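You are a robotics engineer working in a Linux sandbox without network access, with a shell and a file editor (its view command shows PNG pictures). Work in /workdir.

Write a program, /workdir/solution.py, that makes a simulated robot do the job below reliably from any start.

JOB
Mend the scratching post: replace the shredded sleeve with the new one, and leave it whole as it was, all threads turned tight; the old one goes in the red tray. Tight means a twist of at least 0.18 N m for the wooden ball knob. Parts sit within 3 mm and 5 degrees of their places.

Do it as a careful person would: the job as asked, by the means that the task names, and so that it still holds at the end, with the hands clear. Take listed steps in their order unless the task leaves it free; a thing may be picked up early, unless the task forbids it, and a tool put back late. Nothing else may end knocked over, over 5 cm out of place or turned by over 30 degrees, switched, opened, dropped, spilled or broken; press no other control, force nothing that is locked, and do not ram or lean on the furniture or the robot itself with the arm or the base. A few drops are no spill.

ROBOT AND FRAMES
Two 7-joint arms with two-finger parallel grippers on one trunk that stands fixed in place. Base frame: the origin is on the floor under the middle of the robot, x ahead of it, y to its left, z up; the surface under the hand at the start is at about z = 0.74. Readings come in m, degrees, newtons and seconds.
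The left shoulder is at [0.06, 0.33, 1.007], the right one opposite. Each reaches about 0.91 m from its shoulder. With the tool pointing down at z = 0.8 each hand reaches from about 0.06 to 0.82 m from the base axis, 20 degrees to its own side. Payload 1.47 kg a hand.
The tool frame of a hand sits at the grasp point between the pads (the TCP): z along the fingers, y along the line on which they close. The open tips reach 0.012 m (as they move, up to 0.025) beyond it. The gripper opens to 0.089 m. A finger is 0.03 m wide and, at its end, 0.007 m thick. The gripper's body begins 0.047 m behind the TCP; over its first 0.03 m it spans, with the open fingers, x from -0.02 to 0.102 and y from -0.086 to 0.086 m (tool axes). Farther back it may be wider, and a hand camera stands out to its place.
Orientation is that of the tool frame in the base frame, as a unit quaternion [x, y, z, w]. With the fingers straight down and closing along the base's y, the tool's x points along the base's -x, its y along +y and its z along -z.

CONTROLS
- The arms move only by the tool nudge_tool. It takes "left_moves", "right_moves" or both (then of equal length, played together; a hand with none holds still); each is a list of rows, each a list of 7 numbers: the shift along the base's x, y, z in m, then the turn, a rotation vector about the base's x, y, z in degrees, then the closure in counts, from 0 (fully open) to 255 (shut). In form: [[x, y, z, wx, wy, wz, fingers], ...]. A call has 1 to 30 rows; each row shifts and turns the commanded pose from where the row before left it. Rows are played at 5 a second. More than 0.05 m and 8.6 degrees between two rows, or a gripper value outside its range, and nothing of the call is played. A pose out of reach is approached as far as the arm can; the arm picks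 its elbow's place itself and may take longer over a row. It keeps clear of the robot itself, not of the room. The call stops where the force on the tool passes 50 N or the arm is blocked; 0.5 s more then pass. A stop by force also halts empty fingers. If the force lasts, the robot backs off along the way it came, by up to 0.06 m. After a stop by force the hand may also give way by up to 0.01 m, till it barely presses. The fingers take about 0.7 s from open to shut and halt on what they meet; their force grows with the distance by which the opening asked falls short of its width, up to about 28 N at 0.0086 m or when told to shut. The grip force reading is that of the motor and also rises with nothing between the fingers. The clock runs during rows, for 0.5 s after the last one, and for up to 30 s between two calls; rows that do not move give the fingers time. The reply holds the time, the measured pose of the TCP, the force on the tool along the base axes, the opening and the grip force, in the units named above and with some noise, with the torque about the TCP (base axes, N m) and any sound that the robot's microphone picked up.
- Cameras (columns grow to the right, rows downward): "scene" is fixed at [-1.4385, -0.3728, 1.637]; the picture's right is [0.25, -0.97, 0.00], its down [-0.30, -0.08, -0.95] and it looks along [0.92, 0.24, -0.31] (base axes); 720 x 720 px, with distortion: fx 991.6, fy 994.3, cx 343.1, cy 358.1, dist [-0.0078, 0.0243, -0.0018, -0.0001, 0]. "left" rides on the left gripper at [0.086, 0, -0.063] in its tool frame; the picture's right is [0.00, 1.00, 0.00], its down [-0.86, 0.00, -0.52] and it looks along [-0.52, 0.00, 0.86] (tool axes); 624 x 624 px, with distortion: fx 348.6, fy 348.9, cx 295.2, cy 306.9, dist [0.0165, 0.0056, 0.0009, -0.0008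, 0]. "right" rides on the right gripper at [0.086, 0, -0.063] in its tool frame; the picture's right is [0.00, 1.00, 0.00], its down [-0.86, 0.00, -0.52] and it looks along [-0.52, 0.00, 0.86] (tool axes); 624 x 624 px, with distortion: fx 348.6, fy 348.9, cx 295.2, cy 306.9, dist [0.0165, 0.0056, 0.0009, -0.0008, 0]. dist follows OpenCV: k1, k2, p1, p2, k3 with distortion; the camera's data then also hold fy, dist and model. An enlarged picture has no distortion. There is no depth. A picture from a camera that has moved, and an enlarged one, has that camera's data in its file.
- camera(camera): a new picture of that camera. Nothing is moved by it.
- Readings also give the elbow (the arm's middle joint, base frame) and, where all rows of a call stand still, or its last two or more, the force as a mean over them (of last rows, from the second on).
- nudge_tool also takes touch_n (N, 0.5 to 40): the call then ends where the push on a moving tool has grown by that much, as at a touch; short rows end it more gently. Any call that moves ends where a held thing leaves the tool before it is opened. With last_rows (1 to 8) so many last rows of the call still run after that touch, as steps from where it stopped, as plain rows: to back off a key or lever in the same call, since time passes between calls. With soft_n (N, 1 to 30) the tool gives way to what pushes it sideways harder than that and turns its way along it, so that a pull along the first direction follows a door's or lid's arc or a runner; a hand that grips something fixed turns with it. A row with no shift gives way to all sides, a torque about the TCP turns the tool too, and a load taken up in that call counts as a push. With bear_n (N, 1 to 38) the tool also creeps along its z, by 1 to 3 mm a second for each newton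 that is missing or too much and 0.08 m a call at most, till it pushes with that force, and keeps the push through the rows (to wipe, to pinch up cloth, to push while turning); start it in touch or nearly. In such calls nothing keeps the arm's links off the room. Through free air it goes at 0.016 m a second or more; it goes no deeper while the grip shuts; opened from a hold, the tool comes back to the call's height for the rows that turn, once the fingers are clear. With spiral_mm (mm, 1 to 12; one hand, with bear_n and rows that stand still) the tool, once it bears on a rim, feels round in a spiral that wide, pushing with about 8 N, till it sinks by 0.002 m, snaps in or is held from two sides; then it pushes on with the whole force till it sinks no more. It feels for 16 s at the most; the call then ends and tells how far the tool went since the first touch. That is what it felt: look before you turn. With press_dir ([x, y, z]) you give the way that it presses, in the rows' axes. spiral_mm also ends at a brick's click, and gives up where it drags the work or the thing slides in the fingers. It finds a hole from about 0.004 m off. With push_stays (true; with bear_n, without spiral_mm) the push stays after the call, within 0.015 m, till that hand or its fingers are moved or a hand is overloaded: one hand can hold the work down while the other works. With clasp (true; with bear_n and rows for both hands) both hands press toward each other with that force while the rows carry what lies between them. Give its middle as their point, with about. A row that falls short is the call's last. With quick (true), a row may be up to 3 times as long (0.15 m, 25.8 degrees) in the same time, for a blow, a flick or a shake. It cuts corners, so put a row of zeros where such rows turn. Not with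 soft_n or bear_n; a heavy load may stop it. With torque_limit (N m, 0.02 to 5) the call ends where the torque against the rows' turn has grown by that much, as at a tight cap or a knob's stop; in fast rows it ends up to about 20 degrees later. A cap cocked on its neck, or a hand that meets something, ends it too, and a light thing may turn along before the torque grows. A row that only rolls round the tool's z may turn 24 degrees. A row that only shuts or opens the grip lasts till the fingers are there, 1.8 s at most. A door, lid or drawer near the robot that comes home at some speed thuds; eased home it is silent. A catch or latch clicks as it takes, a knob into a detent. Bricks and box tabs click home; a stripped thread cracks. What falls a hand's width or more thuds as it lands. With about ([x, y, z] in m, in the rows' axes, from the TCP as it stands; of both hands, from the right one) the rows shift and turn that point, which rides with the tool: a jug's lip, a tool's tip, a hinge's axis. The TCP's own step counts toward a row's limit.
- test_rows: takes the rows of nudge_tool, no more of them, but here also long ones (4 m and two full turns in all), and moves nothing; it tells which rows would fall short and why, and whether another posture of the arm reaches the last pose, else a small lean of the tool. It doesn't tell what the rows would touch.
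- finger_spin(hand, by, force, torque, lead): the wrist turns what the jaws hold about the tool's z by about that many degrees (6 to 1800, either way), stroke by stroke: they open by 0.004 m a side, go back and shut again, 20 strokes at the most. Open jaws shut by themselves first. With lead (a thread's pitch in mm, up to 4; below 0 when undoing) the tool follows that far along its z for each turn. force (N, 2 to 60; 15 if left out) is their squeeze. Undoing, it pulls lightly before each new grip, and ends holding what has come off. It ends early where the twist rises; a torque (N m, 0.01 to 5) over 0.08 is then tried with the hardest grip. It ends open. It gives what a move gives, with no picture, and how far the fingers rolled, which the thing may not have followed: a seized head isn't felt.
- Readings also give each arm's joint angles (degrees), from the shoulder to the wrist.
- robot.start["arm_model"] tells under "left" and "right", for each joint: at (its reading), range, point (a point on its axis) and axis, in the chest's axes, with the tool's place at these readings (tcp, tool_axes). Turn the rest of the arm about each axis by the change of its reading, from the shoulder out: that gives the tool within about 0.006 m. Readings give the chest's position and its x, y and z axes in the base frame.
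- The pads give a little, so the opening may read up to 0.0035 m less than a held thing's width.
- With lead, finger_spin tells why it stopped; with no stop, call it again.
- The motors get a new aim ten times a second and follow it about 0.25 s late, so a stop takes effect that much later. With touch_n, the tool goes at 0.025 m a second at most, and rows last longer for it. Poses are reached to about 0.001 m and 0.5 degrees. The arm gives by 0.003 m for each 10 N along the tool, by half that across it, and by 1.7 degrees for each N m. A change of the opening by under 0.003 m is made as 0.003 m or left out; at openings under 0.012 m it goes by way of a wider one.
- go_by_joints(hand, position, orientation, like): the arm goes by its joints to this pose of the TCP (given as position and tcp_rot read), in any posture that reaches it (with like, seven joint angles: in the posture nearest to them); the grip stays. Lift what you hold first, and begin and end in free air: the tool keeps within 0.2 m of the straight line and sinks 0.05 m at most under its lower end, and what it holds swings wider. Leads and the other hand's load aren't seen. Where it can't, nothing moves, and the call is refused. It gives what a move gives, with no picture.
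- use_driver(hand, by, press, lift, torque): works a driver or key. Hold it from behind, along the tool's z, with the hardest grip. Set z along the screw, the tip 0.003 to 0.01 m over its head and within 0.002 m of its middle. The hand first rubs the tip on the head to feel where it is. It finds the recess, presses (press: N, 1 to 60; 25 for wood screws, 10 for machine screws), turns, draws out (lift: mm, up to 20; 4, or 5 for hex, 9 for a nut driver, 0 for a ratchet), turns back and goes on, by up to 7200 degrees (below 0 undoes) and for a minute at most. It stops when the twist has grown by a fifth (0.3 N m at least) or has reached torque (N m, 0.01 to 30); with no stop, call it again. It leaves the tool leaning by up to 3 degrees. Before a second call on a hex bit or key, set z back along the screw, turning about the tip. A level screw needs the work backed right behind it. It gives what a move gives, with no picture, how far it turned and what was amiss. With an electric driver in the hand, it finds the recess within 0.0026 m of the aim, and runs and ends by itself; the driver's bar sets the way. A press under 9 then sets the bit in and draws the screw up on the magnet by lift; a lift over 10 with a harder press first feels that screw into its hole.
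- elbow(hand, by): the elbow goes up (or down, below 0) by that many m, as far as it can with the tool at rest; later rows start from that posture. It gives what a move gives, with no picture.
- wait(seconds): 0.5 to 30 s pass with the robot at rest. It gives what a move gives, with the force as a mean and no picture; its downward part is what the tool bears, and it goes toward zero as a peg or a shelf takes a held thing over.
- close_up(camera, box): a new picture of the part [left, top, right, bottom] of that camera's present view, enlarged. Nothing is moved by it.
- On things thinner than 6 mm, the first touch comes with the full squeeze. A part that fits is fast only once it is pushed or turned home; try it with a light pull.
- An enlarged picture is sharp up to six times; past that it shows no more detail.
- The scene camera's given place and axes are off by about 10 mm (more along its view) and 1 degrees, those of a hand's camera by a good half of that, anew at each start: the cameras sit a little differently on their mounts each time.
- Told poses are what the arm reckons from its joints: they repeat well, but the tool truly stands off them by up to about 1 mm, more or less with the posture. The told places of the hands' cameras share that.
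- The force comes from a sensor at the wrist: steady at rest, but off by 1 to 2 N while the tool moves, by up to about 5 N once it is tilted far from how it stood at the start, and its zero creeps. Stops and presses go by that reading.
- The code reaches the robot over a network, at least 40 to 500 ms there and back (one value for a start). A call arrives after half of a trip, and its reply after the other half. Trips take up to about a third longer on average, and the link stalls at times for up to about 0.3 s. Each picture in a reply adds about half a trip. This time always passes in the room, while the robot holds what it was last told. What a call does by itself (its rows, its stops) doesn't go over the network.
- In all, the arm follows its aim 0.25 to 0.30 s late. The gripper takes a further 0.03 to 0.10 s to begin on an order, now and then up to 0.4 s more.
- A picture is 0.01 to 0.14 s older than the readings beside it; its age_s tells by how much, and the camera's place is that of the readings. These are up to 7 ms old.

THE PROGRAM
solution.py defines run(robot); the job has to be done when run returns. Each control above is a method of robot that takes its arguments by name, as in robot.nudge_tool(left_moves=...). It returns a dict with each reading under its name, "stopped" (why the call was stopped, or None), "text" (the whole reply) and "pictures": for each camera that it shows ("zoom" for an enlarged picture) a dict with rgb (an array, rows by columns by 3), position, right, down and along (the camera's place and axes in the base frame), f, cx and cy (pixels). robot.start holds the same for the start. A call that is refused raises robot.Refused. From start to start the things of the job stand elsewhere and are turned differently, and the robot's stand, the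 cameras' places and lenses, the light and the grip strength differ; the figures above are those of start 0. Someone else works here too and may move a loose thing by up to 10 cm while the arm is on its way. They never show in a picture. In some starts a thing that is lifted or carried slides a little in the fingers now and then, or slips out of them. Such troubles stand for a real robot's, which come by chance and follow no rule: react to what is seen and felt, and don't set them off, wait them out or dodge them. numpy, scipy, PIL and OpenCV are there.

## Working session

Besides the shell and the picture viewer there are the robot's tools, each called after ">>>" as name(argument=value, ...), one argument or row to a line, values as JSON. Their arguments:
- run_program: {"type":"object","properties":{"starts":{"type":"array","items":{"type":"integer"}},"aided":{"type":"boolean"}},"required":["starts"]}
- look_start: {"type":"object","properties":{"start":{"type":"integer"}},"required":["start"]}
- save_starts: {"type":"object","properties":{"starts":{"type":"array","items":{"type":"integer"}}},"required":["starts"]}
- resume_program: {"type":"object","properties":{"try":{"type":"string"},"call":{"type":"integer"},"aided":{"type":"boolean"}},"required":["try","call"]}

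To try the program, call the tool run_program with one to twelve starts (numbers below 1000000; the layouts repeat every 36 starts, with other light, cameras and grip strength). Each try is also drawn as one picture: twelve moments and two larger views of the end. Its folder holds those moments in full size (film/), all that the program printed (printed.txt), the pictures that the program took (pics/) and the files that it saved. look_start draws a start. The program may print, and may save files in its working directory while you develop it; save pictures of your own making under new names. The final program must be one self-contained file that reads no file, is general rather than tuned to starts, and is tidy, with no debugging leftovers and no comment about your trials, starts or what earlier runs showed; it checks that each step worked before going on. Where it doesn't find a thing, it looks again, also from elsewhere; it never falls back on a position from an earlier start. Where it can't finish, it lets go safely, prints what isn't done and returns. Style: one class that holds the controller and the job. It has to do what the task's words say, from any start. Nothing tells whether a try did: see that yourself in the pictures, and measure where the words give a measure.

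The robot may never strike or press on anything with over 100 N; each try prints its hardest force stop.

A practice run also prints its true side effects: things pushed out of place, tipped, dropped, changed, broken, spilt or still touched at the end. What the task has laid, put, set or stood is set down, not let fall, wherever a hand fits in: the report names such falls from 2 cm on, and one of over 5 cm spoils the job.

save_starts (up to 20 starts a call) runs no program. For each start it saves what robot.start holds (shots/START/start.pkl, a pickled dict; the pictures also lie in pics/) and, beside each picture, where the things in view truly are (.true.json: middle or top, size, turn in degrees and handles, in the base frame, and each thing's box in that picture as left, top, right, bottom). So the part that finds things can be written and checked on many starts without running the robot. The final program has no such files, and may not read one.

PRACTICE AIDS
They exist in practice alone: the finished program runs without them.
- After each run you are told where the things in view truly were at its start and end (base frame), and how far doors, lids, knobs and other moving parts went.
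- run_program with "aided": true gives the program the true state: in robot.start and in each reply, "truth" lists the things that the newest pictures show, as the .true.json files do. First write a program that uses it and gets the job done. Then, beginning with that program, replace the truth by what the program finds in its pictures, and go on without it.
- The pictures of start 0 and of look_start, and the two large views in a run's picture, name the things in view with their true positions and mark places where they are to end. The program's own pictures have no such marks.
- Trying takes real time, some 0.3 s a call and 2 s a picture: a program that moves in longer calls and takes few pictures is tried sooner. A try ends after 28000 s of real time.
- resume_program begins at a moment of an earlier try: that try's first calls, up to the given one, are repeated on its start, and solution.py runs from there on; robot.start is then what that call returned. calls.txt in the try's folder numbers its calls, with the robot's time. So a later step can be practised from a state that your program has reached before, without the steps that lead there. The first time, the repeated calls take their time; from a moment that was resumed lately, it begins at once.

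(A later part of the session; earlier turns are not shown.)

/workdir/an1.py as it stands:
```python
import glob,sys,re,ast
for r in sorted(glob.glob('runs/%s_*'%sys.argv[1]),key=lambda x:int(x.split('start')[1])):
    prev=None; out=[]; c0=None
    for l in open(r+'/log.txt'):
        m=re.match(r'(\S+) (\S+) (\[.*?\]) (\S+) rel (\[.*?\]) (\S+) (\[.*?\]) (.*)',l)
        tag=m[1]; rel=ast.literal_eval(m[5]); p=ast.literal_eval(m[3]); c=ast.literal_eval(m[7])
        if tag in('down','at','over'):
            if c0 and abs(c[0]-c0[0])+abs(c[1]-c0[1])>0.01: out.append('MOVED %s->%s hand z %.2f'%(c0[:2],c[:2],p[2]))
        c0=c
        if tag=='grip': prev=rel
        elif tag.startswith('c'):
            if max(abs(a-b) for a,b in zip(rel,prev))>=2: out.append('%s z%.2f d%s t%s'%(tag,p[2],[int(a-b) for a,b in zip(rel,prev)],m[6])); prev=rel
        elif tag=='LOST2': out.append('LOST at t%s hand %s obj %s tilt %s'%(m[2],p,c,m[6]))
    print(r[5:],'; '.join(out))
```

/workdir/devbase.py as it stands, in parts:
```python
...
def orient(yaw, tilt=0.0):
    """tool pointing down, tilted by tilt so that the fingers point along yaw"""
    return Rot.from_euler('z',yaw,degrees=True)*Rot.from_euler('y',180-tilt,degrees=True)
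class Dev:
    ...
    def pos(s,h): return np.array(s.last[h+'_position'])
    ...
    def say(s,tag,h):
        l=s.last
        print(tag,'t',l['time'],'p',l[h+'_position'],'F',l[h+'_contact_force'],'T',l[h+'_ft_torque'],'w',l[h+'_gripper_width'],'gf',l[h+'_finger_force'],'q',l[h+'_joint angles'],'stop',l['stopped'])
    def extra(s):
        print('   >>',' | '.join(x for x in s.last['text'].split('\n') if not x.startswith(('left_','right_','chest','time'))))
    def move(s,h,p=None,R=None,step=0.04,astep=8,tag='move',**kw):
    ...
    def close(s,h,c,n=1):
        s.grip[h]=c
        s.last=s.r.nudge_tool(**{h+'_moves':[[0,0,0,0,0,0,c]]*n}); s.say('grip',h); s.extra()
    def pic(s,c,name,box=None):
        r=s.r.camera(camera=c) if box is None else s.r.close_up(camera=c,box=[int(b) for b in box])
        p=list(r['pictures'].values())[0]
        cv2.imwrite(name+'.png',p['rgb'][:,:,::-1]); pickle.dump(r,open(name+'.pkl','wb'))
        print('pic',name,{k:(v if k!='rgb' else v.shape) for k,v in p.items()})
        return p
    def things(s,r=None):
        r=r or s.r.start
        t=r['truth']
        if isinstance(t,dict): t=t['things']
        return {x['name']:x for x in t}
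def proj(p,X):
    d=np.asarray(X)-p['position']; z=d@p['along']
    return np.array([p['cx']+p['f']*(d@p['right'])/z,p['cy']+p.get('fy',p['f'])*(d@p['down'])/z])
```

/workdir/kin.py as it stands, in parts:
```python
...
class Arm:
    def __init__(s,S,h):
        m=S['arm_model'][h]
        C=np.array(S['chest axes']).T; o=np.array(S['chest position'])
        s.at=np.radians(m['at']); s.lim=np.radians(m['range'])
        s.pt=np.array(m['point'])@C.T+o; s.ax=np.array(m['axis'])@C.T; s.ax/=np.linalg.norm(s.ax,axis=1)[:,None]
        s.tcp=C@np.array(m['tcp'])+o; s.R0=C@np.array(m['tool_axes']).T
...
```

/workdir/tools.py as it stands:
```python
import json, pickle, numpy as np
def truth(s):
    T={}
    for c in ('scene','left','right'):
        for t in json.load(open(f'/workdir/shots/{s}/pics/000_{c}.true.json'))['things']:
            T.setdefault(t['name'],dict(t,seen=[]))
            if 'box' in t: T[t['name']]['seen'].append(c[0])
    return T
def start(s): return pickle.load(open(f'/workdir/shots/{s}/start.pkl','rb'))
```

>>> run_program(
  starts=[1,2,5,10,11,13,14,15,16,17,46,82],
  aided=true,
)

```text
start 1: the program ran to its end; ended at 119 s after 85 calls; force stops 0; side effects: none; picture: runs/008_start1/film.png
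truly, at the start (base frame, m): scratching post base middle [0.588, 0.066, 0.861], turned 7.0 degrees; new sleeve middle [0.455, -0.133, 0.791], turned -16.0 degrees; blue sleeve middle [0.588, 0.066, 0.917], turned 7.0 degrees; wooden ball knob middle [0.588, 0.066, 0.997], turned 7.0 degrees; shredded sleeve middle [0.588, 0.066, 0.815], turned 7.0 degrees; post scrap top [0.357, 0.149, 0.744], turned -13.0 degrees
truly, at the end (base frame, m): scratching post base middle [0.588, 0.066, 0.861], turned 7.0 degrees; new sleeve middle [0.457, -0.134, 0.791], turned -16.0 degrees; blue sleeve middle [0.588, 0.066, 0.917], turned 7.0 degrees; wooden ball knob middle [0.588, 0.066, 0.997], turned 7.0 degrees; shredded sleeve middle [0.588, 0.066, 0.815], turned 7.0 degrees; post scrap top [0.357, 0.149, 0.744], turned -13.0 degrees; red tray middle [0.357, 0.149, 0.752], turned -13.0 degrees; purple lolly mould middle [0.784, 0.093, 0.779], turned 2.0 degrees; yellow lolly mould middle [0.743, 0.153, 0.779], turned 2.0 degrees

start 2: the program ran to its end; ended at 121 s after 85 calls; force stops 0; side effects: none; picture: runs/008_start2/film.png
truly, at the start (base frame, m): scratching post base middle [0.591, 0.078, 0.861], turned -25.0 degrees; new sleeve middle [0.374, -0.095, 0.791], turned -115.0 degrees; blue sleeve middle [0.591, 0.078, 0.917], turned -25.0 degrees; wooden ball knob middle [0.591, 0.078, 0.997], turned -25.0 degrees; shredded sleeve middle [0.591, 0.078, 0.815], turned -25.0 degrees; post scrap top [0.357, 0.059, 0.744], turned 173.0 degrees
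truly, at the end (base frame, m): scratching post base middle [0.591, 0.078, 0.861], turned -25.0 degrees; new sleeve middle [0.374, -0.096, 0.791], turned -115.0 degrees; blue sleeve middle [0.591, 0.078, 0.917], turned -25.0 degrees; wooden ball knob middle [0.591, 0.078, 0.997], turned -25.0 degrees; shredded sleeve middle [0.591, 0.078, 0.815], turned -25.0 degrees; post scrap top [0.357, 0.059, 0.744], turned 173.0 degrees; red tray middle [0.357, 0.059, 0.752], turned 173.0 degrees

start 5: the program ran to its end; ended at 121 s after 85 calls; force stops 0; side effects: none; picture: runs/008_start5/film.png
truly, at the start (base frame, m): scratching post base middle [0.532, 0.132, 0.861], turned -7.0 degrees; new sleeve middle [0.285, 0.049, 0.791], turned -166.0 degrees; blue sleeve middle [0.532, 0.132, 0.917], turned -7.0 degrees; wooden ball knob middle [0.532, 0.132, 0.997], turned -7.0 degrees; shredded sleeve middle [0.532, 0.132, 0.815], turned -7.0 degrees; post scrap top [0.314, 0.193, 0.744], turned 3.0 degrees
truly, at the end (base frame, m): scratching post base middle [0.532, 0.132, 0.861], turned -7.0 degrees; new sleeve middle [0.283, 0.05, 0.791], turned -165.0 degrees; blue sleeve middle [0.532, 0.132, 0.917], turned -7.0 degrees; wooden ball knob middle [0.532, 0.132, 0.997], turned -7.0 degrees; shredded sleeve middle [0.532, 0.132, 0.815], turned -7.0 degrees; post scrap top [0.314, 0.193, 0.744], turned 3.0 degrees; red tray middle [0.314, 0.193, 0.752], turned 3.0 degrees

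start 10: the program ran to its end; ended at 118 s after 85 calls; force stops 0; side effects: none; picture: runs/008_start10/film.png
truly, at the start (base frame, m): scratching post base middle [0.567, 0.088, 0.861], turned -14.0 degrees; new sleeve middle [0.355, 0.048, 0.791], turned -63.0 degrees; blue sleeve middle [0.567, 0.088, 0.917], turned -14.0 degrees; wooden ball knob middle [0.567, 0.088, 0.997], turned -14.0 degrees; shredded sleeve middle [0.567, 0.088, 0.815], turned -14.0 degrees; post scrap top [0.331, 0.189, 0.744], turned 1.0 degrees; red tray middle [0.331, 0.189, 0.752], turned 1.0 degrees
truly, at the end (base frame, m): scratching post base middle [0.567, 0.088, 0.861], turned -14.0 degrees; new sleeve middle [0.355, 0.049, 0.791], turned -64.0 degrees; blue sleeve middle [0.567, 0.088, 0.917], turned -14.0 degrees; wooden ball knob middle [0.567, 0.088, 0.997], turned -14.0 degrees; shredded sleeve middle [0.567, 0.088, 0.815], turned -14.0 degrees; post scrap top [0.331, 0.189, 0.744], turned 1.0 degrees; red tray middle [0.331, 0.189, 0.752], turned 1.0 degrees; leaflet middle [0.444, 0.532, 0.873], turned 1.0 degrees; yellow lolly mould middle [0.693, 0.275, 0.779], turned 6.0 degrees

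start 11: the program ran to its end; ended at 121 s after 85 calls; force stops 0; side effects: none; picture: runs/008_start11/film.png
truly, at the start (base frame, m): scratching post base middle [0.6, 0.178, 0.861], turned 1.0 degrees; new sleeve middle [0.391, 0.043, 0.791], turned 33.0 degrees; blue sleeve middle [0.6, 0.178, 0.917], turned 1.0 degrees; wooden ball knob middle [0.6, 0.178, 0.997], turned 1.0 degrees; shredded sleeve middle [0.6, 0.178, 0.815], turned 1.0 degrees; post scrap top [0.379, 0.197, 0.744], turned 14.0 degrees; red tray middle [0.379, 0.197, 0.752], turned 14.0 degrees
truly, at the end (base frame, m): scratching post base middle [0.6, 0.178, 0.861], turned 1.0 degrees; new sleeve middle [0.391, 0.043, 0.791], turned 33.0 degrees; blue sleeve middle [0.6, 0.178, 0.917], turned 1.0 degrees; wooden ball knob middle [0.6, 0.178, 0.997], turned 1.0 degrees; shredded sleeve middle [0.6, 0.178, 0.815], turned 1.0 degrees; post scrap top [0.379, 0.197, 0.744], turned 14.0 degrees; red tray middle [0.379, 0.197, 0.752], turned 14.0 degrees

start 13: the program ran to its end; ended at 124 s after 85 calls; force stops 0; side effects: none; picture: runs/008_start13/film.png
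truly, at the start (base frame, m): scratching post base middle [0.625, 0.16, 0.861], turned 21.0 degrees; new sleeve middle [0.392, 0.037, 0.791], turned -179.0 degrees; blue sleeve middle [0.625, 0.16, 0.917], turned 21.0 degrees; wooden ball knob middle [0.625, 0.16, 0.997], turned 21.0 degrees; shredded sleeve middle [0.625, 0.16, 0.815], turned 21.0 degrees; post scrap top [0.403, 0.178, 0.744], turned 18.0 degrees
truly, at the end (base frame, m): scratching post base middle [0.625, 0.16, 0.861], turned 21.0 degrees; new sleeve middle [0.44, 0.005, 0.791], turned -176.0 degrees; blue sleeve middle [0.625, 0.16, 0.917], turned 21.0 degrees; wooden ball knob middle [0.625, 0.16, 0.997], turned 21.0 degrees; shredded sleeve middle [0.625, 0.16, 0.815], turned 21.0 degrees; post scrap top [0.403, 0.178, 0.744], turned 18.0 degrees; red tray middle [0.403, 0.178, 0.752], turned 18.0 degrees; leaflet middle [0.494, 0.513, 0.873], turned -5.0 degrees

start 14: the program ran to its end; ended at 37 s after 24 calls; force stops 0; side effects: post new is still touched; picture: runs/008_start14/film.png
truly, at the start (base frame, m): scratching post base middle [0.54, 0.013, 0.861], turned 2.0 degrees; new sleeve middle [0.324, -0.057, 0.791], turned -180.0 degrees; blue sleeve middle [0.54, 0.013, 0.917], turned 2.0 degrees; wooden ball knob middle [0.54, 0.013, 0.997], turned 2.0 degrees; shredded sleeve middle [0.54, 0.013, 0.815], turned 2.0 degrees; post scrap top [0.325, 0.113, 0.744], turned -10.0 degrees
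truly, at the end (base frame, m): scratching post base middle [0.54, 0.013, 0.861], turned 2.0 degrees; new sleeve middle [0.201, -0.023, 0.764], turned 28.0 degrees; blue sleeve middle [0.54, 0.013, 0.917], turned 2.0 degrees; wooden ball knob middle [0.54, 0.013, 0.997], turned 2.0 degrees; shredded sleeve middle [0.54, 0.013, 0.815], turned 2.0 degrees; post scrap top [0.325, 0.115, 0.744], turned -10.0 degrees; red tray middle [0.325, 0.115, 0.752], turned -10.0 degrees

start 15: the program ran to its end; ended at 118 s after 85 calls; force stops 0; side effects: none; picture: runs/008_start15/film.png
truly, at the start (base frame, m): scratching post base middle [0.607, 0.045, 0.861], turned 8.0 degrees; new sleeve middle [0.433, -0.097, 0.791], turned 171.0 degrees; blue sleeve middle [0.607, 0.045, 0.917], turned 8.0 degrees; wooden ball knob middle [0.607, 0.045, 0.997], turned 8.0 degrees; shredded sleeve middle [0.607, 0.045, 0.815], turned 8.0 degrees; post scrap top [0.398, 0.055, 0.744], turned 16.0 degrees
truly, at the end (base frame, m): scratching post base middle [0.607, 0.045, 0.861], turned 8.0 degrees; new sleeve middle [0.432, -0.098, 0.791], turned 170.0 degrees; blue sleeve middle [0.607, 0.045, 0.917], turned 8.0 degrees; wooden ball knob middle [0.607, 0.045, 0.997], turned 8.0 degrees; shredded sleeve middle [0.607, 0.045, 0.815], turned 8.0 degrees; post scrap top [0.398, 0.055, 0.744], turned 16.0 degrees; red tray middle [0.398, 0.055, 0.752], turned 16.0 degrees

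start 16: the program ran to its end; ended at 107 s after 85 calls; force stops 0; side effects: none; picture: runs/008_start16/film.png
truly, at the start (base frame, m): scratching post base middle [0.542, -0.03, 0.861], turned -12.0 degrees; new sleeve middle [0.331, -0.126, 0.791], turned 33.0 degrees; blue sleeve middle [0.542, -0.03, 0.917], turned -12.0 degrees; wooden ball knob middle [0.542, -0.03, 0.997], turned -12.0 degrees; shredded sleeve middle [0.542, -0.03, 0.815], turned -12.0 degrees; post scrap top [0.286, 0.018, 0.744], turned -1.0 degrees; leaflet middle [0.488, 0.343, 0.873], turned -15.0 degrees; red tray middle [0.286, 0.018, 0.752], turned -1.0 degrees
truly, at the end (base frame, m): scratching post base middle [0.542, -0.03, 0.861], turned -12.0 degrees; new sleeve middle [0.33, -0.127, 0.791], turned 35.0 degrees; blue sleeve middle [0.542, -0.03, 0.917], turned -12.0 degrees; wooden ball knob middle [0.542, -0.03, 0.997], turned -12.0 degrees; shredded sleeve middle [0.542, -0.03, 0.815], turned -12.0 degrees; post scrap top [0.286, 0.018, 0.744], turned -1.0 degrees; red tray middle [0.286, 0.018, 0.752], turned -1.0 degrees; leaflet middle [0.488, 0.343, 0.873], turned -15.0 degrees

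start 17: the program ran to its end; ended at 124 s after 85 calls; force stops 0; side effects: none; picture: runs/008_start17/film.png
truly, at the start (base frame, m): scratching post base middle [0.556, 0.095, 0.861], turned 2.0 degrees; new sleeve middle [0.36, -0.029, 0.791], turned 171.0 degrees; blue sleeve middle [0.556, 0.095, 0.917], turned 2.0 degrees; wooden ball knob middle [0.556, 0.095, 0.997], turned 2.0 degrees; shredded sleeve middle [0.556, 0.095, 0.815], turned 2.0 degrees; post scrap top [0.342, 0.148, 0.744], turned 4.0 degrees
truly, at the end (base frame, m): scratching post base middle [0.556, 0.095, 0.861], turned 2.0 degrees; new sleeve middle [0.359, -0.029, 0.791], turned 171.0 degrees; blue sleeve middle [0.556, 0.095, 0.917], turned 2.0 degrees; wooden ball knob middle [0.556, 0.095, 0.997], turned 2.0 degrees; shredded sleeve middle [0.556, 0.095, 0.815], turned 2.0 degrees; post scrap top [0.342, 0.148, 0.744], turned 4.0 degrees; red tray middle [0.342, 0.148, 0.752], turned 4.0 degrees

start 46: the program ran to its end; ended at 130 s after 85 calls; force stops 0; side effects: none; picture: runs/008_start46/film.png
truly, at the start (base frame, m): scratching post base middle [0.567, 0.088, 0.861], turned -14.0 degrees; new sleeve middle [0.355, 0.048, 0.791], turned -63.0 degrees; blue sleeve middle [0.567, 0.088, 0.917], turned -14.0 degrees; wooden ball knob middle [0.567, 0.088, 0.997], turned -14.0 degrees; shredded sleeve middle [0.567, 0.088, 0.815], turned -14.0 degrees; post scrap top [0.331, 0.189, 0.744], turned 1.0 degrees
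truly, at the end (base frame, m): scratching post base middle [0.567, 0.088, 0.861], turned -14.0 degrees; new sleeve middle [0.403, 0.017, 0.791], turned -63.0 degrees; blue sleeve middle [0.567, 0.088, 0.917], turned -14.0 degrees; wooden ball knob middle [0.567, 0.088, 0.997], turned -14.0 degrees; shredded sleeve middle [0.567, 0.088, 0.815], turned -14.0 degrees; post scrap top [0.331, 0.189, 0.744], turned 1.0 degrees; red tray middle [0.331, 0.189, 0.752], turned 1.0 degrees; yellow lolly mould middle [0.693, 0.275, 0.779], turned 6.0 degrees; purple lolly mould middle [0.737, 0.218, 0.779], turned 6.0 degrees; leaflet middle [0.444, 0.532, 0.873], turned 1.0 degrees

start 82: the program ran to its end; ended at 112 s after 85 calls; force stops 0; side effects: none; picture: runs/008_start82/film.png
truly, at the start (base frame, m): scratching post base middle [0.567, 0.088, 0.861], turned -14.0 degrees; new sleeve middle [0.355, 0.048, 0.791], turned -63.0 degrees; blue sleeve middle [0.567, 0.088, 0.917], turned -14.0 degrees; wooden ball knob middle [0.567, 0.088, 0.997], turned -14.0 degrees; shredded sleeve middle [0.567, 0.088, 0.815], turned -14.0 degrees; post scrap top [0.331, 0.189, 0.744], turned 1.0 degrees
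truly, at the end (base frame, m): scratching post base middle [0.567, 0.088, 0.861], turned -14.0 degrees; new sleeve middle [0.356, 0.048, 0.791], turned -62.0 degrees; blue sleeve middle [0.567, 0.088, 0.917], turned -14.0 degrees; wooden ball knob middle [0.567, 0.088, 0.997], turned -14.0 degrees; shredded sleeve middle [0.567, 0.088, 0.815], turned -14.0 degrees; post scrap top [0.331, 0.189, 0.744], turned 1.0 degrees; red tray middle [0.331, 0.189, 0.752], turned 1.0 degrees; leaflet middle [0.444, 0.532, 0.873], turned 1.0 degrees; yellow lolly mould middle [0.693, 0.275, 0.779], turned 6.0 degrees
```

```bash
cd /workdir; python3 an1.py 008
```

```text
008_start1 
008_start2 
008_start5 c2 z0.84 d[0, 1, -28] t0
008_start10 c0 z1.00 d[-1, 0, -3] t1; c1 z1.08 d[0, 0, -4] t1; c1 z1.08 d[0, 0, -6] t2; c2 z1.08 d[0, 1, -6] t1
008_start11 c2 z1.08 d[2, 0, 0] t0; c2 z1.08 d[-2, 1, 0] t0
008_start13 MOVED [0.392, 0.037]->[0.41, 0.026] hand z 0.90; MOVED [0.41, 0.026]->[0.443, 0.005] hand z 0.88; c0 z0.92 d[0, 1, -2] t0; c1 z1.08 d[0, -1, -4] t1
008_start14 c0 z1.08 d[-49, 63, -278] t72; LOST at t37.0 hand [0.3242, -0.0572, 1.0798] obj [0.201, -0.023, 0.764] tilt 101
008_start15 c1 z0.96 d[0, -1, -2] t1
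008_start16 c0 z0.84 d[-1, -1, -28] t0
008_start17 
008_start46 MOVED [0.355, 0.048]->[0.404, 0.017] hand z 0.90; c0 z0.84 d[-1, 1, -28] t0; c2 z1.00 d[0, 2, 0] t0; c2 z0.96 d[0, -2, -5] t0; c2 z0.92 d[0, 0, -2] t0
008_start82 
```

```bash
cd /workdir; grep -B3 -A4 -m1 '^c0' runs/008_start16/log.txt | cut -c1-200; echo; grep -B2 -A3 -m1 '^c2' runs/008_start5/log.txt | cut -c1-200; echo; tail -8 runs/008_start14/log.txt | cut -c1-250; echo; grep '^c[12]' runs/008_start10/log.txt | cut -c1-100 | head -30
```

```text
down 13.8 [0.3313, -0.1259, 0.8797] 0.0888 rel [-0.0, -0.0, -89.0] 0 [0.331, -0.126, 0.791] None []
at 15.1 [0.3309, -0.1267, 0.8124] 0.0888 rel [0.0, 1.0, -21.0] 0 [0.331, -0.126, 0.791] None []
grip 16.8 [0.3309, -0.1266, 0.8125] 0.0554 rel [0.0, 1.0, -21.0] 0 [0.331, -0.126, 0.791] None []
c0 17.8 [0.3315, -0.1256, 0.8405] 0.0561 rel [-1.0, -0.0, -49.0] 0 [0.331, -0.126, 0.791] None []
c0 18.7 [0.3307, -0.1266, 0.8793] 0.0554 rel [0.0, -0.0, -49.0] 1 [0.331, -0.127, 0.83] None []
c0 20.1 [0.3305, -0.1254, 0.9201] 0.0554 rel [-1.0, 0.0, -49.0] 0 [0.33, -0.125, 0.871] None []
c0 21.1 [0.3311, -0.1258, 0.9597] 0.0554 rel [-0.0, -0.0, -50.0] 0 [0.331, -0.126, 0.91] None []
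c0 22.2 [0.3314, -0.1267, 1.0006] 0.0554 rel [-0.0, 1.0, -50.0] 0 [0.331, -0.126, 0.951] None []

at 88.4 [0.2839, 0.0493, 0.8123] 0.0883 rel [0.0, -0.0, -21.0] 0 [0.284, 0.049, 0.791] None []
grip 90.3 [0.284, 0.0494, 0.8124] 0.0557 rel [0.0, -0.0, -21.0] 0 [0.284, 0.049, 0.791] None []
c2 91.5 [0.2843, 0.0484, 0.8405] 0.0557 rel [-0.0, 1.0, -49.0] 0 [0.284, 0.049, 0.791] None []
c2 92.6 [0.2837, 0.0491, 0.8792] 0.0557 rel [-1.0, -0.0, -49.0] 0 [0.283, 0.049, 0.83] None []
c2 93.9 [0.2836, 0.0492, 0.9201] 0.0557 rel [-1.0, 1.0, -49.0] 1 [0.283, 0.05, 0.871] None []
c2 95.0 [0.2846, 0.0489, 0.9597] 0.0557 rel [-1.0, 0.0, -50.0] 0 [0.284, 0.049, 0.91] None []

c0 26.4 [0.3643, -0.0972, 1.08] 0.0554 rel [-0.0, 0.0, -21.0] 1 [0.364, -0.097, 1.059] None []
c0 27.6 [0.4041, -0.1367, 1.0806] 0.0554 rel [-0.0, 1.0, -21.0] 0 [0.404, -0.136, 1.06] None []
c0 28.8 [0.4433, -0.1767, 1.0796] 0.0554 rel [-0.0, 1.0, -21.0] 1 [0.443, -0.176, 1.059] None []
c0 30.1 [0.404, -0.1369, 1.0793] 0.0554 rel [0.0, 1.0, -21.0] 0 [0.404, -0.136, 1.058] None []
c0 31.3 [0.3646, -0.0971, 1.0805] 0.0554 rel [-1.0, 0.0, -20.0] 0 [0.364, -0.097, 1.06] None []
c0 32.8 [0.3242, -0.0572, 1.0798] 0.0259 rel [-49.0, 64.0, -299.0] 72 [0.275, 0.007, 0.781] stopped in row 3 (right hand): the held thing left the tool; the commanded pose is now the measured one []
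LOST 35.4 [0.3242, -0.0572, 1.0798] 0.0 rel [-123.0, 34.0, -316.0] 101 [0.201, -0.023, 0.764] None []
LOST2 37.0 [0.3242, -0.0572, 1.0798] 0.0889 rel [-123.0, 34.0, -316.0] 101 [0.201, -0.023, 0.764] None []

c1 54.6 [0.3559, 0.0476, 0.84] 0.0555 rel [0.0, 0.0, -21.0] 0 [0.356, 0.048, 0.819] None []
c1 55.9 [0.3563, 0.048, 0.8792] 0.0555 rel [-0.0, 0.0, -21.0] 1 [0.356, 0.048, 0.858] None []
c1 57.2 [0.3559, 0.0483, 0.92] 0.0555 rel [0.0, 1.0, -21.0] 0 [0.356, 0.049, 0.899] None []
c1 58.5 [0.3554, 0.0479, 0.9603] 0.0555 rel [-0.0, 0.0, -21.0] 0 [0.355, 0.048, 0.939] None []
c1 59.6 [0.3561, 0.0484, 0.9996] 0.0555 rel [-0.0, 1.0, -21.0] 0 [0.356, 0.049, 0.979] None []
c1 61.1 [0.3565, 0.0476, 1.0403] 0.0555 rel [-1.0, 0.0, -20.0] 0 [0.356, 0.048, 1.02] None []
c1 62.3 [0.3556, 0.0483, 1.0805] 0.0555 rel [-1.0, 1.0, -20.0] 0 [0.355, 0.049, 1.06] None []
c1 63.6 [0.3954, 0.0084, 1.0797] 0.0555 rel [-0.0, 1.0, -21.0] 0 [0.395, 0.009, 1.059] None []
c1 64.9 [0.4363, -0.0323, 1.0798] 0.0555 rel [-0.0, 0.0, -25.0] 1 [0.436, -0.032, 1.055] None []
c1 66.2 [0.477, -0.072, 1.0802] 0.0555 rel [0.0, 0.0, -25.0] 1 [0.477, -0.072, 1.055] None []
c1 67.5 [0.4355, -0.0321, 1.0794] 0.0555 rel [-1.0, 0.0, -25.0] 0 [0.435, -0.032, 1.054] None []
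c1 68.8 [0.3956, 0.0082, 1.0805] 0.0555 rel [0.0, -0.0, -24.0] 1 [0.396, 0.008, 1.056] None []
c1 70.2 [0.356, 0.048, 1.0803] 0.0555 rel [0.0, 0.0, -31.0] 2 [0.356, 0.048, 1.049] None []
c1 71.5 [0.3553, 0.0484, 1.0392] 0.0555 rel [-0.0, -0.0, -31.0] 2 [0.355, 0.048, 1.008] None []
c1 72.6 [0.3559, 0.0476, 1.0005] 0.0555 rel [0.0, -1.0, -31.0] 2 [0.356, 0.047, 0.969] None []
c1 73.9 [0.356, 0.0479, 0.9604] 0.0555 rel [0.0, 0.0, -31.0] 2 [0.356, 0.048, 0.929] None []
c1 75.2 [0.357, 0.0482, 0.9195] 0.0555 rel [0.0, -0.0, -31.0] 2 [0.357, 0.048, 0.888] None []
c1 76.3 [0.3554, 0.0481, 0.8802] 0.0555 rel [-0.0, -0.0, -31.0] 2 [0.355, 0.048, 0.849] None []
c1 77.4 [0.3557, 0.0481, 0.8496] 0.0555 rel [0.0, -0.0, -32.0] 2 [0.356, 0.048, 0.818] None []
c2 90.5 [0.3547, 0.0485, 0.8396] 0.0555 rel [0.0, -1.0, -22.0] 0 [0.355, 0.048, 0.818] None []
c2 91.8 [0.3549, 0.0492, 0.8802] 0.0555 rel [0.0, -0.0, -22.0] 0 [0.355, 0.049, 0.858] None []
c2 92.9 [0.3551, 0.0485, 0.9194] 0.0555 rel [-0.0, -1.0, -21.0] 0 [0.355, 0.048, 0.898] None []
c2 94.2 [0.3549, 0.0497, 0.9606] 0.0555 rel [0.0, -1.0, -22.0] 0 [0.355, 0.049, 0.939] None []
c2 95.4 [0.3548, 0.0489, 1.0004] 0.0555 rel [0.0, 0.0, -22.0] 0 [0.355, 0.049, 0.978] None []
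c2 96.5 [0.3547, 0.0488, 1.0394] 0.0555 rel [0.0, 0.0, -21.0] 0 [0.355, 0.049, 1.018] None []
c2 97.8 [0.3557, 0.0494, 1.0798] 0.0555 rel [0.0, -0.0, -28.0] 1 [0.356, 0.049, 1.052] None []
c2 99.1 [0.3953, 0.009, 1.0801] 0.0555 rel [1.0, -1.0, -28.0] 1 [0.396, 0.008, 1.052] None []
c2 100.5 [0.4342, -0.031, 1.0796] 0.0555 rel [1.0, -1.0, -28.0] 1 [0.435, -0.032, 1.052] None []
c2 101.8 [0.4754, -0.0707, 1.0807] 0.0555 rel [1.0, -0.0, -28.0] 1 [0.476, -0.071, 1.053] None []
c2 103.1 [0.4344, -0.0312, 1.0792] 0.0555 rel [1.0, -1.0, -28.0] 1 [0.435, -0.032, 1.051] None []
```

View /workdir/runs/008_start14/film.png

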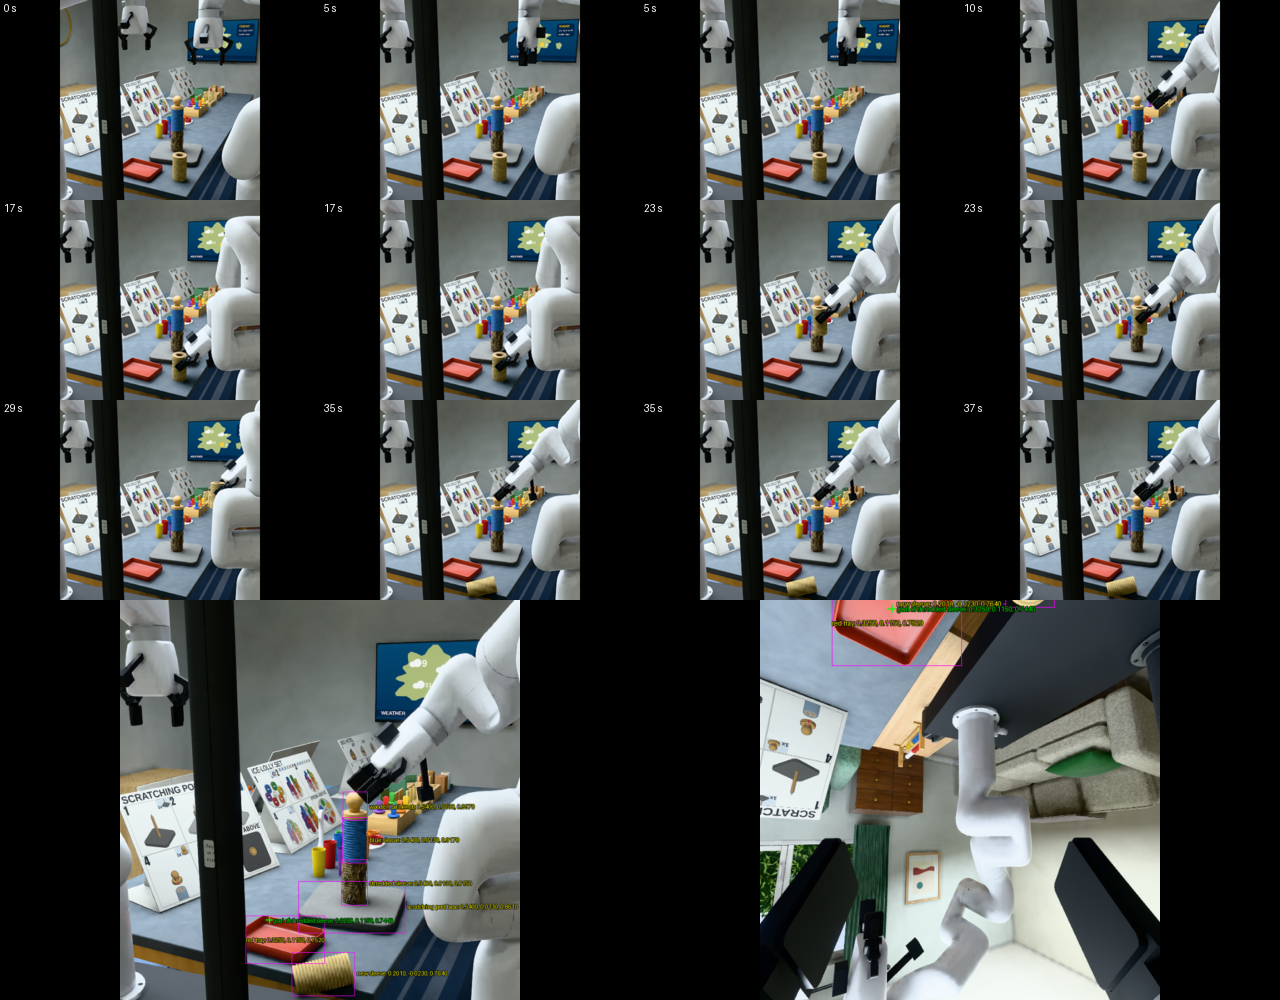

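```bash
cd /workdir; cat > t2.py <<'E'
from tools import *
import cv2
def ortho(p,z=0.74,res=0.0025):
    xs=np.arange(0.95,0.15,-res); ys=np.arange(0.5,-0.4,-res)
    X,Y=np.meshgrid(xs,ys,indexing='ij'); P=np.stack([X,Y,np.full_like(X,z)],-1)-p['position']
    d=P@p['along']; u=p['cx']+p['f']*(P@p['right'])/d; v=p['cy']+p['fy']*(P@p['down'])/d
    return cv2.remap(p['rgb'][:,:,::-1].copy(),u.astype('f4'),v.astype('f4'),cv2.INTER_LINEAR)
ims=[]
for s in range(36):
    S=start(s); o=ortho(S['pictures']['left' if s not in (22,) else 'right']); cv2.putText(o,str(s),(5,20),0,0.7,(0,255,255),2); ims.append(cv2.resize(o,(300,267),interpolation=cv2.INTER_AREA))
cv2.imwrite('v/a.jpg',np.vstack([np.hstack(ims[i:i+6]) for i in range(0,36,6)]))
E
python3 t2.py
```

```text
(no output)
```

View /workdir/v/a.jpg

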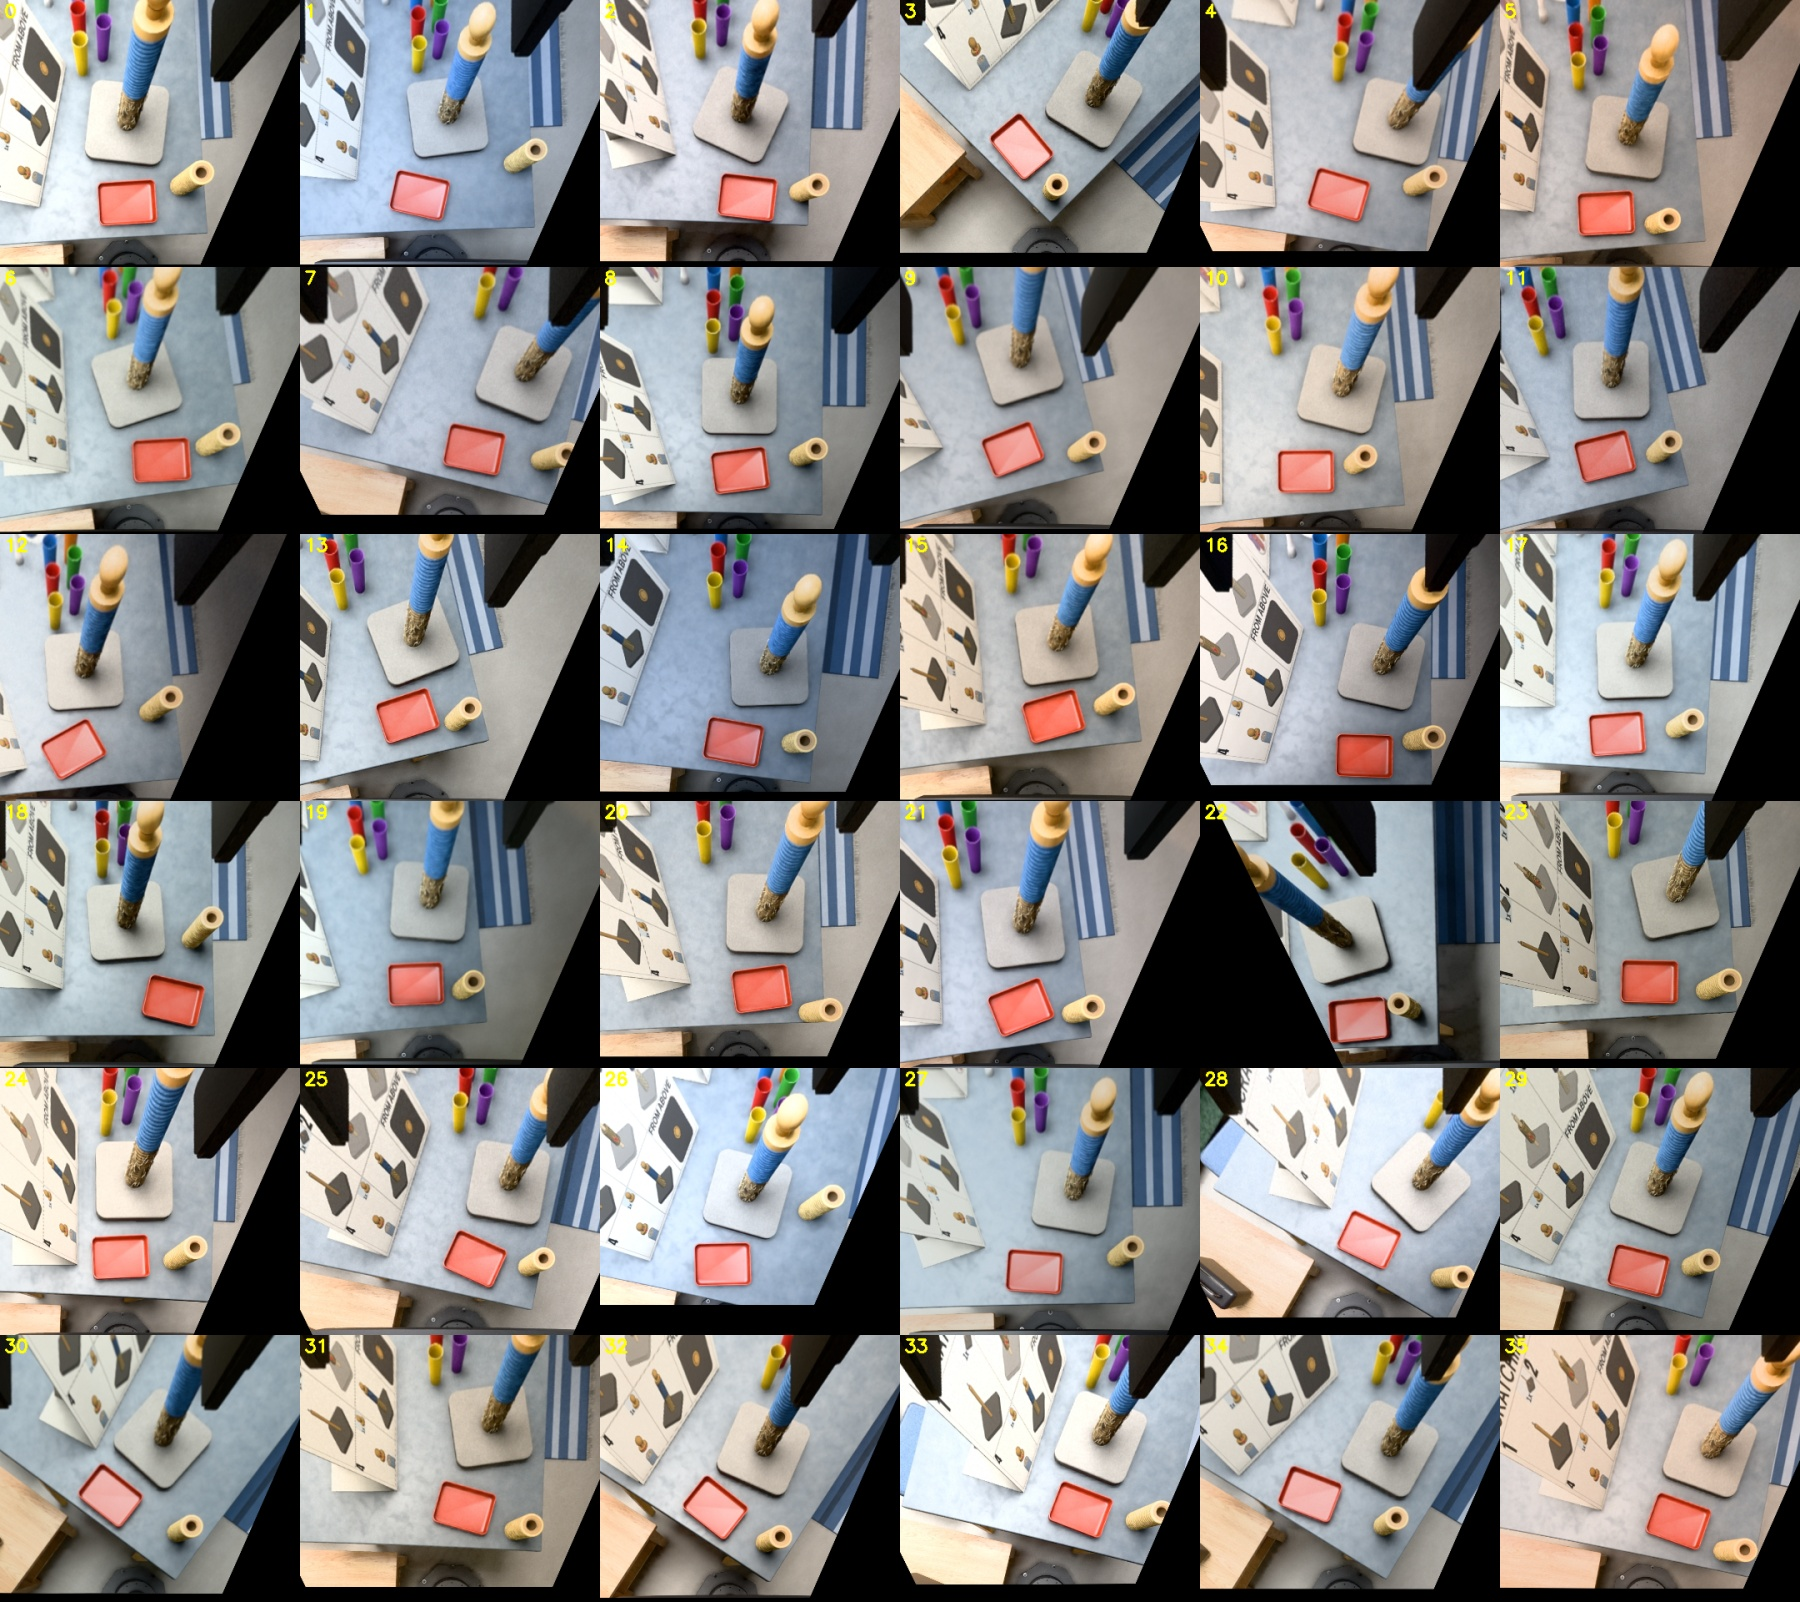

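```bash
cd /workdir; cat devbase.py > solution.py; cat >> solution.py <<'E'
def run(robot):
    import sys
    sys.stdout=open('log.txt','w',buffering=1)
    d=Dev(robot); d.grip['left']=255
    def tr(*names):
        T=d.things(d.last)
        print('      ',[(n,T[n]['centre'],T[n]['yaw'],T[n]['tilt']) for n in names if n in T])
    d.extra=lambda:print('   >>',[x for x in d.last['text'].split('\n') if not x.startswith(('left','right','chest','time'))])
    k=np.array([0.573,0.133]); R=orient(90,48); B='scratching post base'
    d.move('right',[k[0],k[1],0.834],R,step=0.005)
    d.close('right',255)
    d.move('right',[k[0],k[1],1.07],R,step=0.02); tr(B,'shredded sleeve')
    d.move('right',[k[0]+0.004,k[1],1.06],R,step=0.02); tr(B,'shredded sleeve')
    for z in (1.04,1.03,1.02,1.0,0.95,0.9):
        d.move('right',[k[0]+0.004,k[1],z],R,step=0.005,touch_n=12); tr(B,'shredded sleeve')
    d.move('right',[k[0]+0.004,k[1],0.825],R,step=0.005,touch_n=8); tr(B,'shredded sleeve')
    d.close('right',0); tr(B,'shredded sleeve')
    k=np.array(d.things(d.last)[B]['centre'][:2])
    d.move('right',[k[0],k[1]-0.03,0.93],R)
    d.move('right',[0.56,-0.04,0.95],R)
    d.move('right',[0.56,-0.04,0.812],R)
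    d.close('right',255)
    d.move('right',[0.56,-0.04,1.07],R)
    d.move('right',[k[0],k[1]+0.004,1.07],R); tr(B,'blue sleeve')
    for z in (1.04,1.03,1.02,1.0,0.96):
        d.move('right',[k[0],k[1]+0.004,z],R,step=0.005,touch_n=12); tr(B,'blue sleeve')
    d.move('right',[k[0],k[1]+0.004,0.925],R,step=0.005,touch_n=8); tr(B,'blue sleeve')
    d.close('right',0); tr(B,'blue sleeve')
    d.move('right',[k[0],k[1]-0.12,0.99],R)
    d.move('right',[k[0],k[1]-0.19,0.99],R)
    k=np.array(d.things(d.last)[B]['centre'][:2])
    d.move('left',[0.5,0.2,1.08],orient(-110,0))
    d.move('left',[k[0],k[1],1.06],orient(160,0))
    d.move('left',[k[0]+0.001,k[1],1.032],orient(160,0),step=0.01); tr(B,'wooden ball knob')
    p=d.pic('right','side0')
    d.move('left',[k[0]+0.001,k[1],1.005],orient(160,0),step=0.002,touch_n=3); tr(B,'wooden ball knob')
    u=proj(p,[k[0],k[1],0.99]); box=[u[0]-60,u[1]-60,u[0]+60,u[1]+60]
    d.pic('right','side1',box)
    d.last=robot.finger_spin(hand='left',by=360,lead=1.25,force=20,torque=0.3); d.say('spin','left'); d.extra(); tr(B,'wooden ball knob')
    d.pic('right','side2',box)
    for i in range(2):
        d.last=robot.finger_spin(hand='left',by=1800,lead=1.25,force=20,torque=0.3); d.say('spin','left'); d.extra(); tr(B,'wooden ball knob')
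        if d.last['stopped']: break
    d.pic('right','side3',box)
    d.grip['left']=0
    d.move('left',d.pos('left')+[0,0,0.06])
E
```

```text
(no output)
```

>>> resume_program(
  try="006_start0",
  call=61,
  aided=true,
)

```text
start 0: the program ran to its end; ended at 513 s after 39 calls; force stops 0; side effects: post worn was dropped, not set down; picture: runs/009_start0/film.png
truly, at the start (base frame, m): scratching post base middle [0.573, 0.133, 0.861], turned -6.0 degrees; new sleeve middle [0.402, -0.024, 0.791], turned -179.0 degrees; blue sleeve middle [0.573, 0.133, 0.917], turned -6.0 degrees; wooden ball knob middle [0.573, 0.133, 0.997], turned -6.0 degrees; shredded sleeve middle [0.573, 0.133, 0.815], turned -6.0 degrees; post scrap top [0.349, 0.131, 0.744], turned 4.0 degrees; red tray middle [0.349, 0.131, 0.752], turned 4.0 degrees
truly, at the end (base frame, m): scratching post base middle [0.573, 0.133, 0.861], turned -6.0 degrees; new sleeve middle [0.402, -0.024, 0.791], turned -179.0 degrees; blue sleeve middle [0.574, 0.134, 0.917], turned -7.0 degrees; wooden ball knob middle [0.573, 0.133, 0.998], turned 0.0 degrees; shredded sleeve middle [0.572, 0.133, 0.815], turned -6.0 degrees; post scrap top [0.349, 0.131, 0.744], turned 4.0 degrees; yellow lolly mould middle [0.735, 0.26, 0.779], turned 4.0 degrees; purple lolly mould middle [0.777, 0.202, 0.779], turned 4.0 degrees; red tray middle [0.349, 0.131, 0.752], turned 4.0 degrees; leaflet middle [0.561, 0.44, 0.873], turned -10.0 degrees; red lolly mould middle [0.811, 0.265, 0.779], turned 4.0 degrees; green lolly mould middle [0.853, 0.207, 0.779], turned 4.0 degrees
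```

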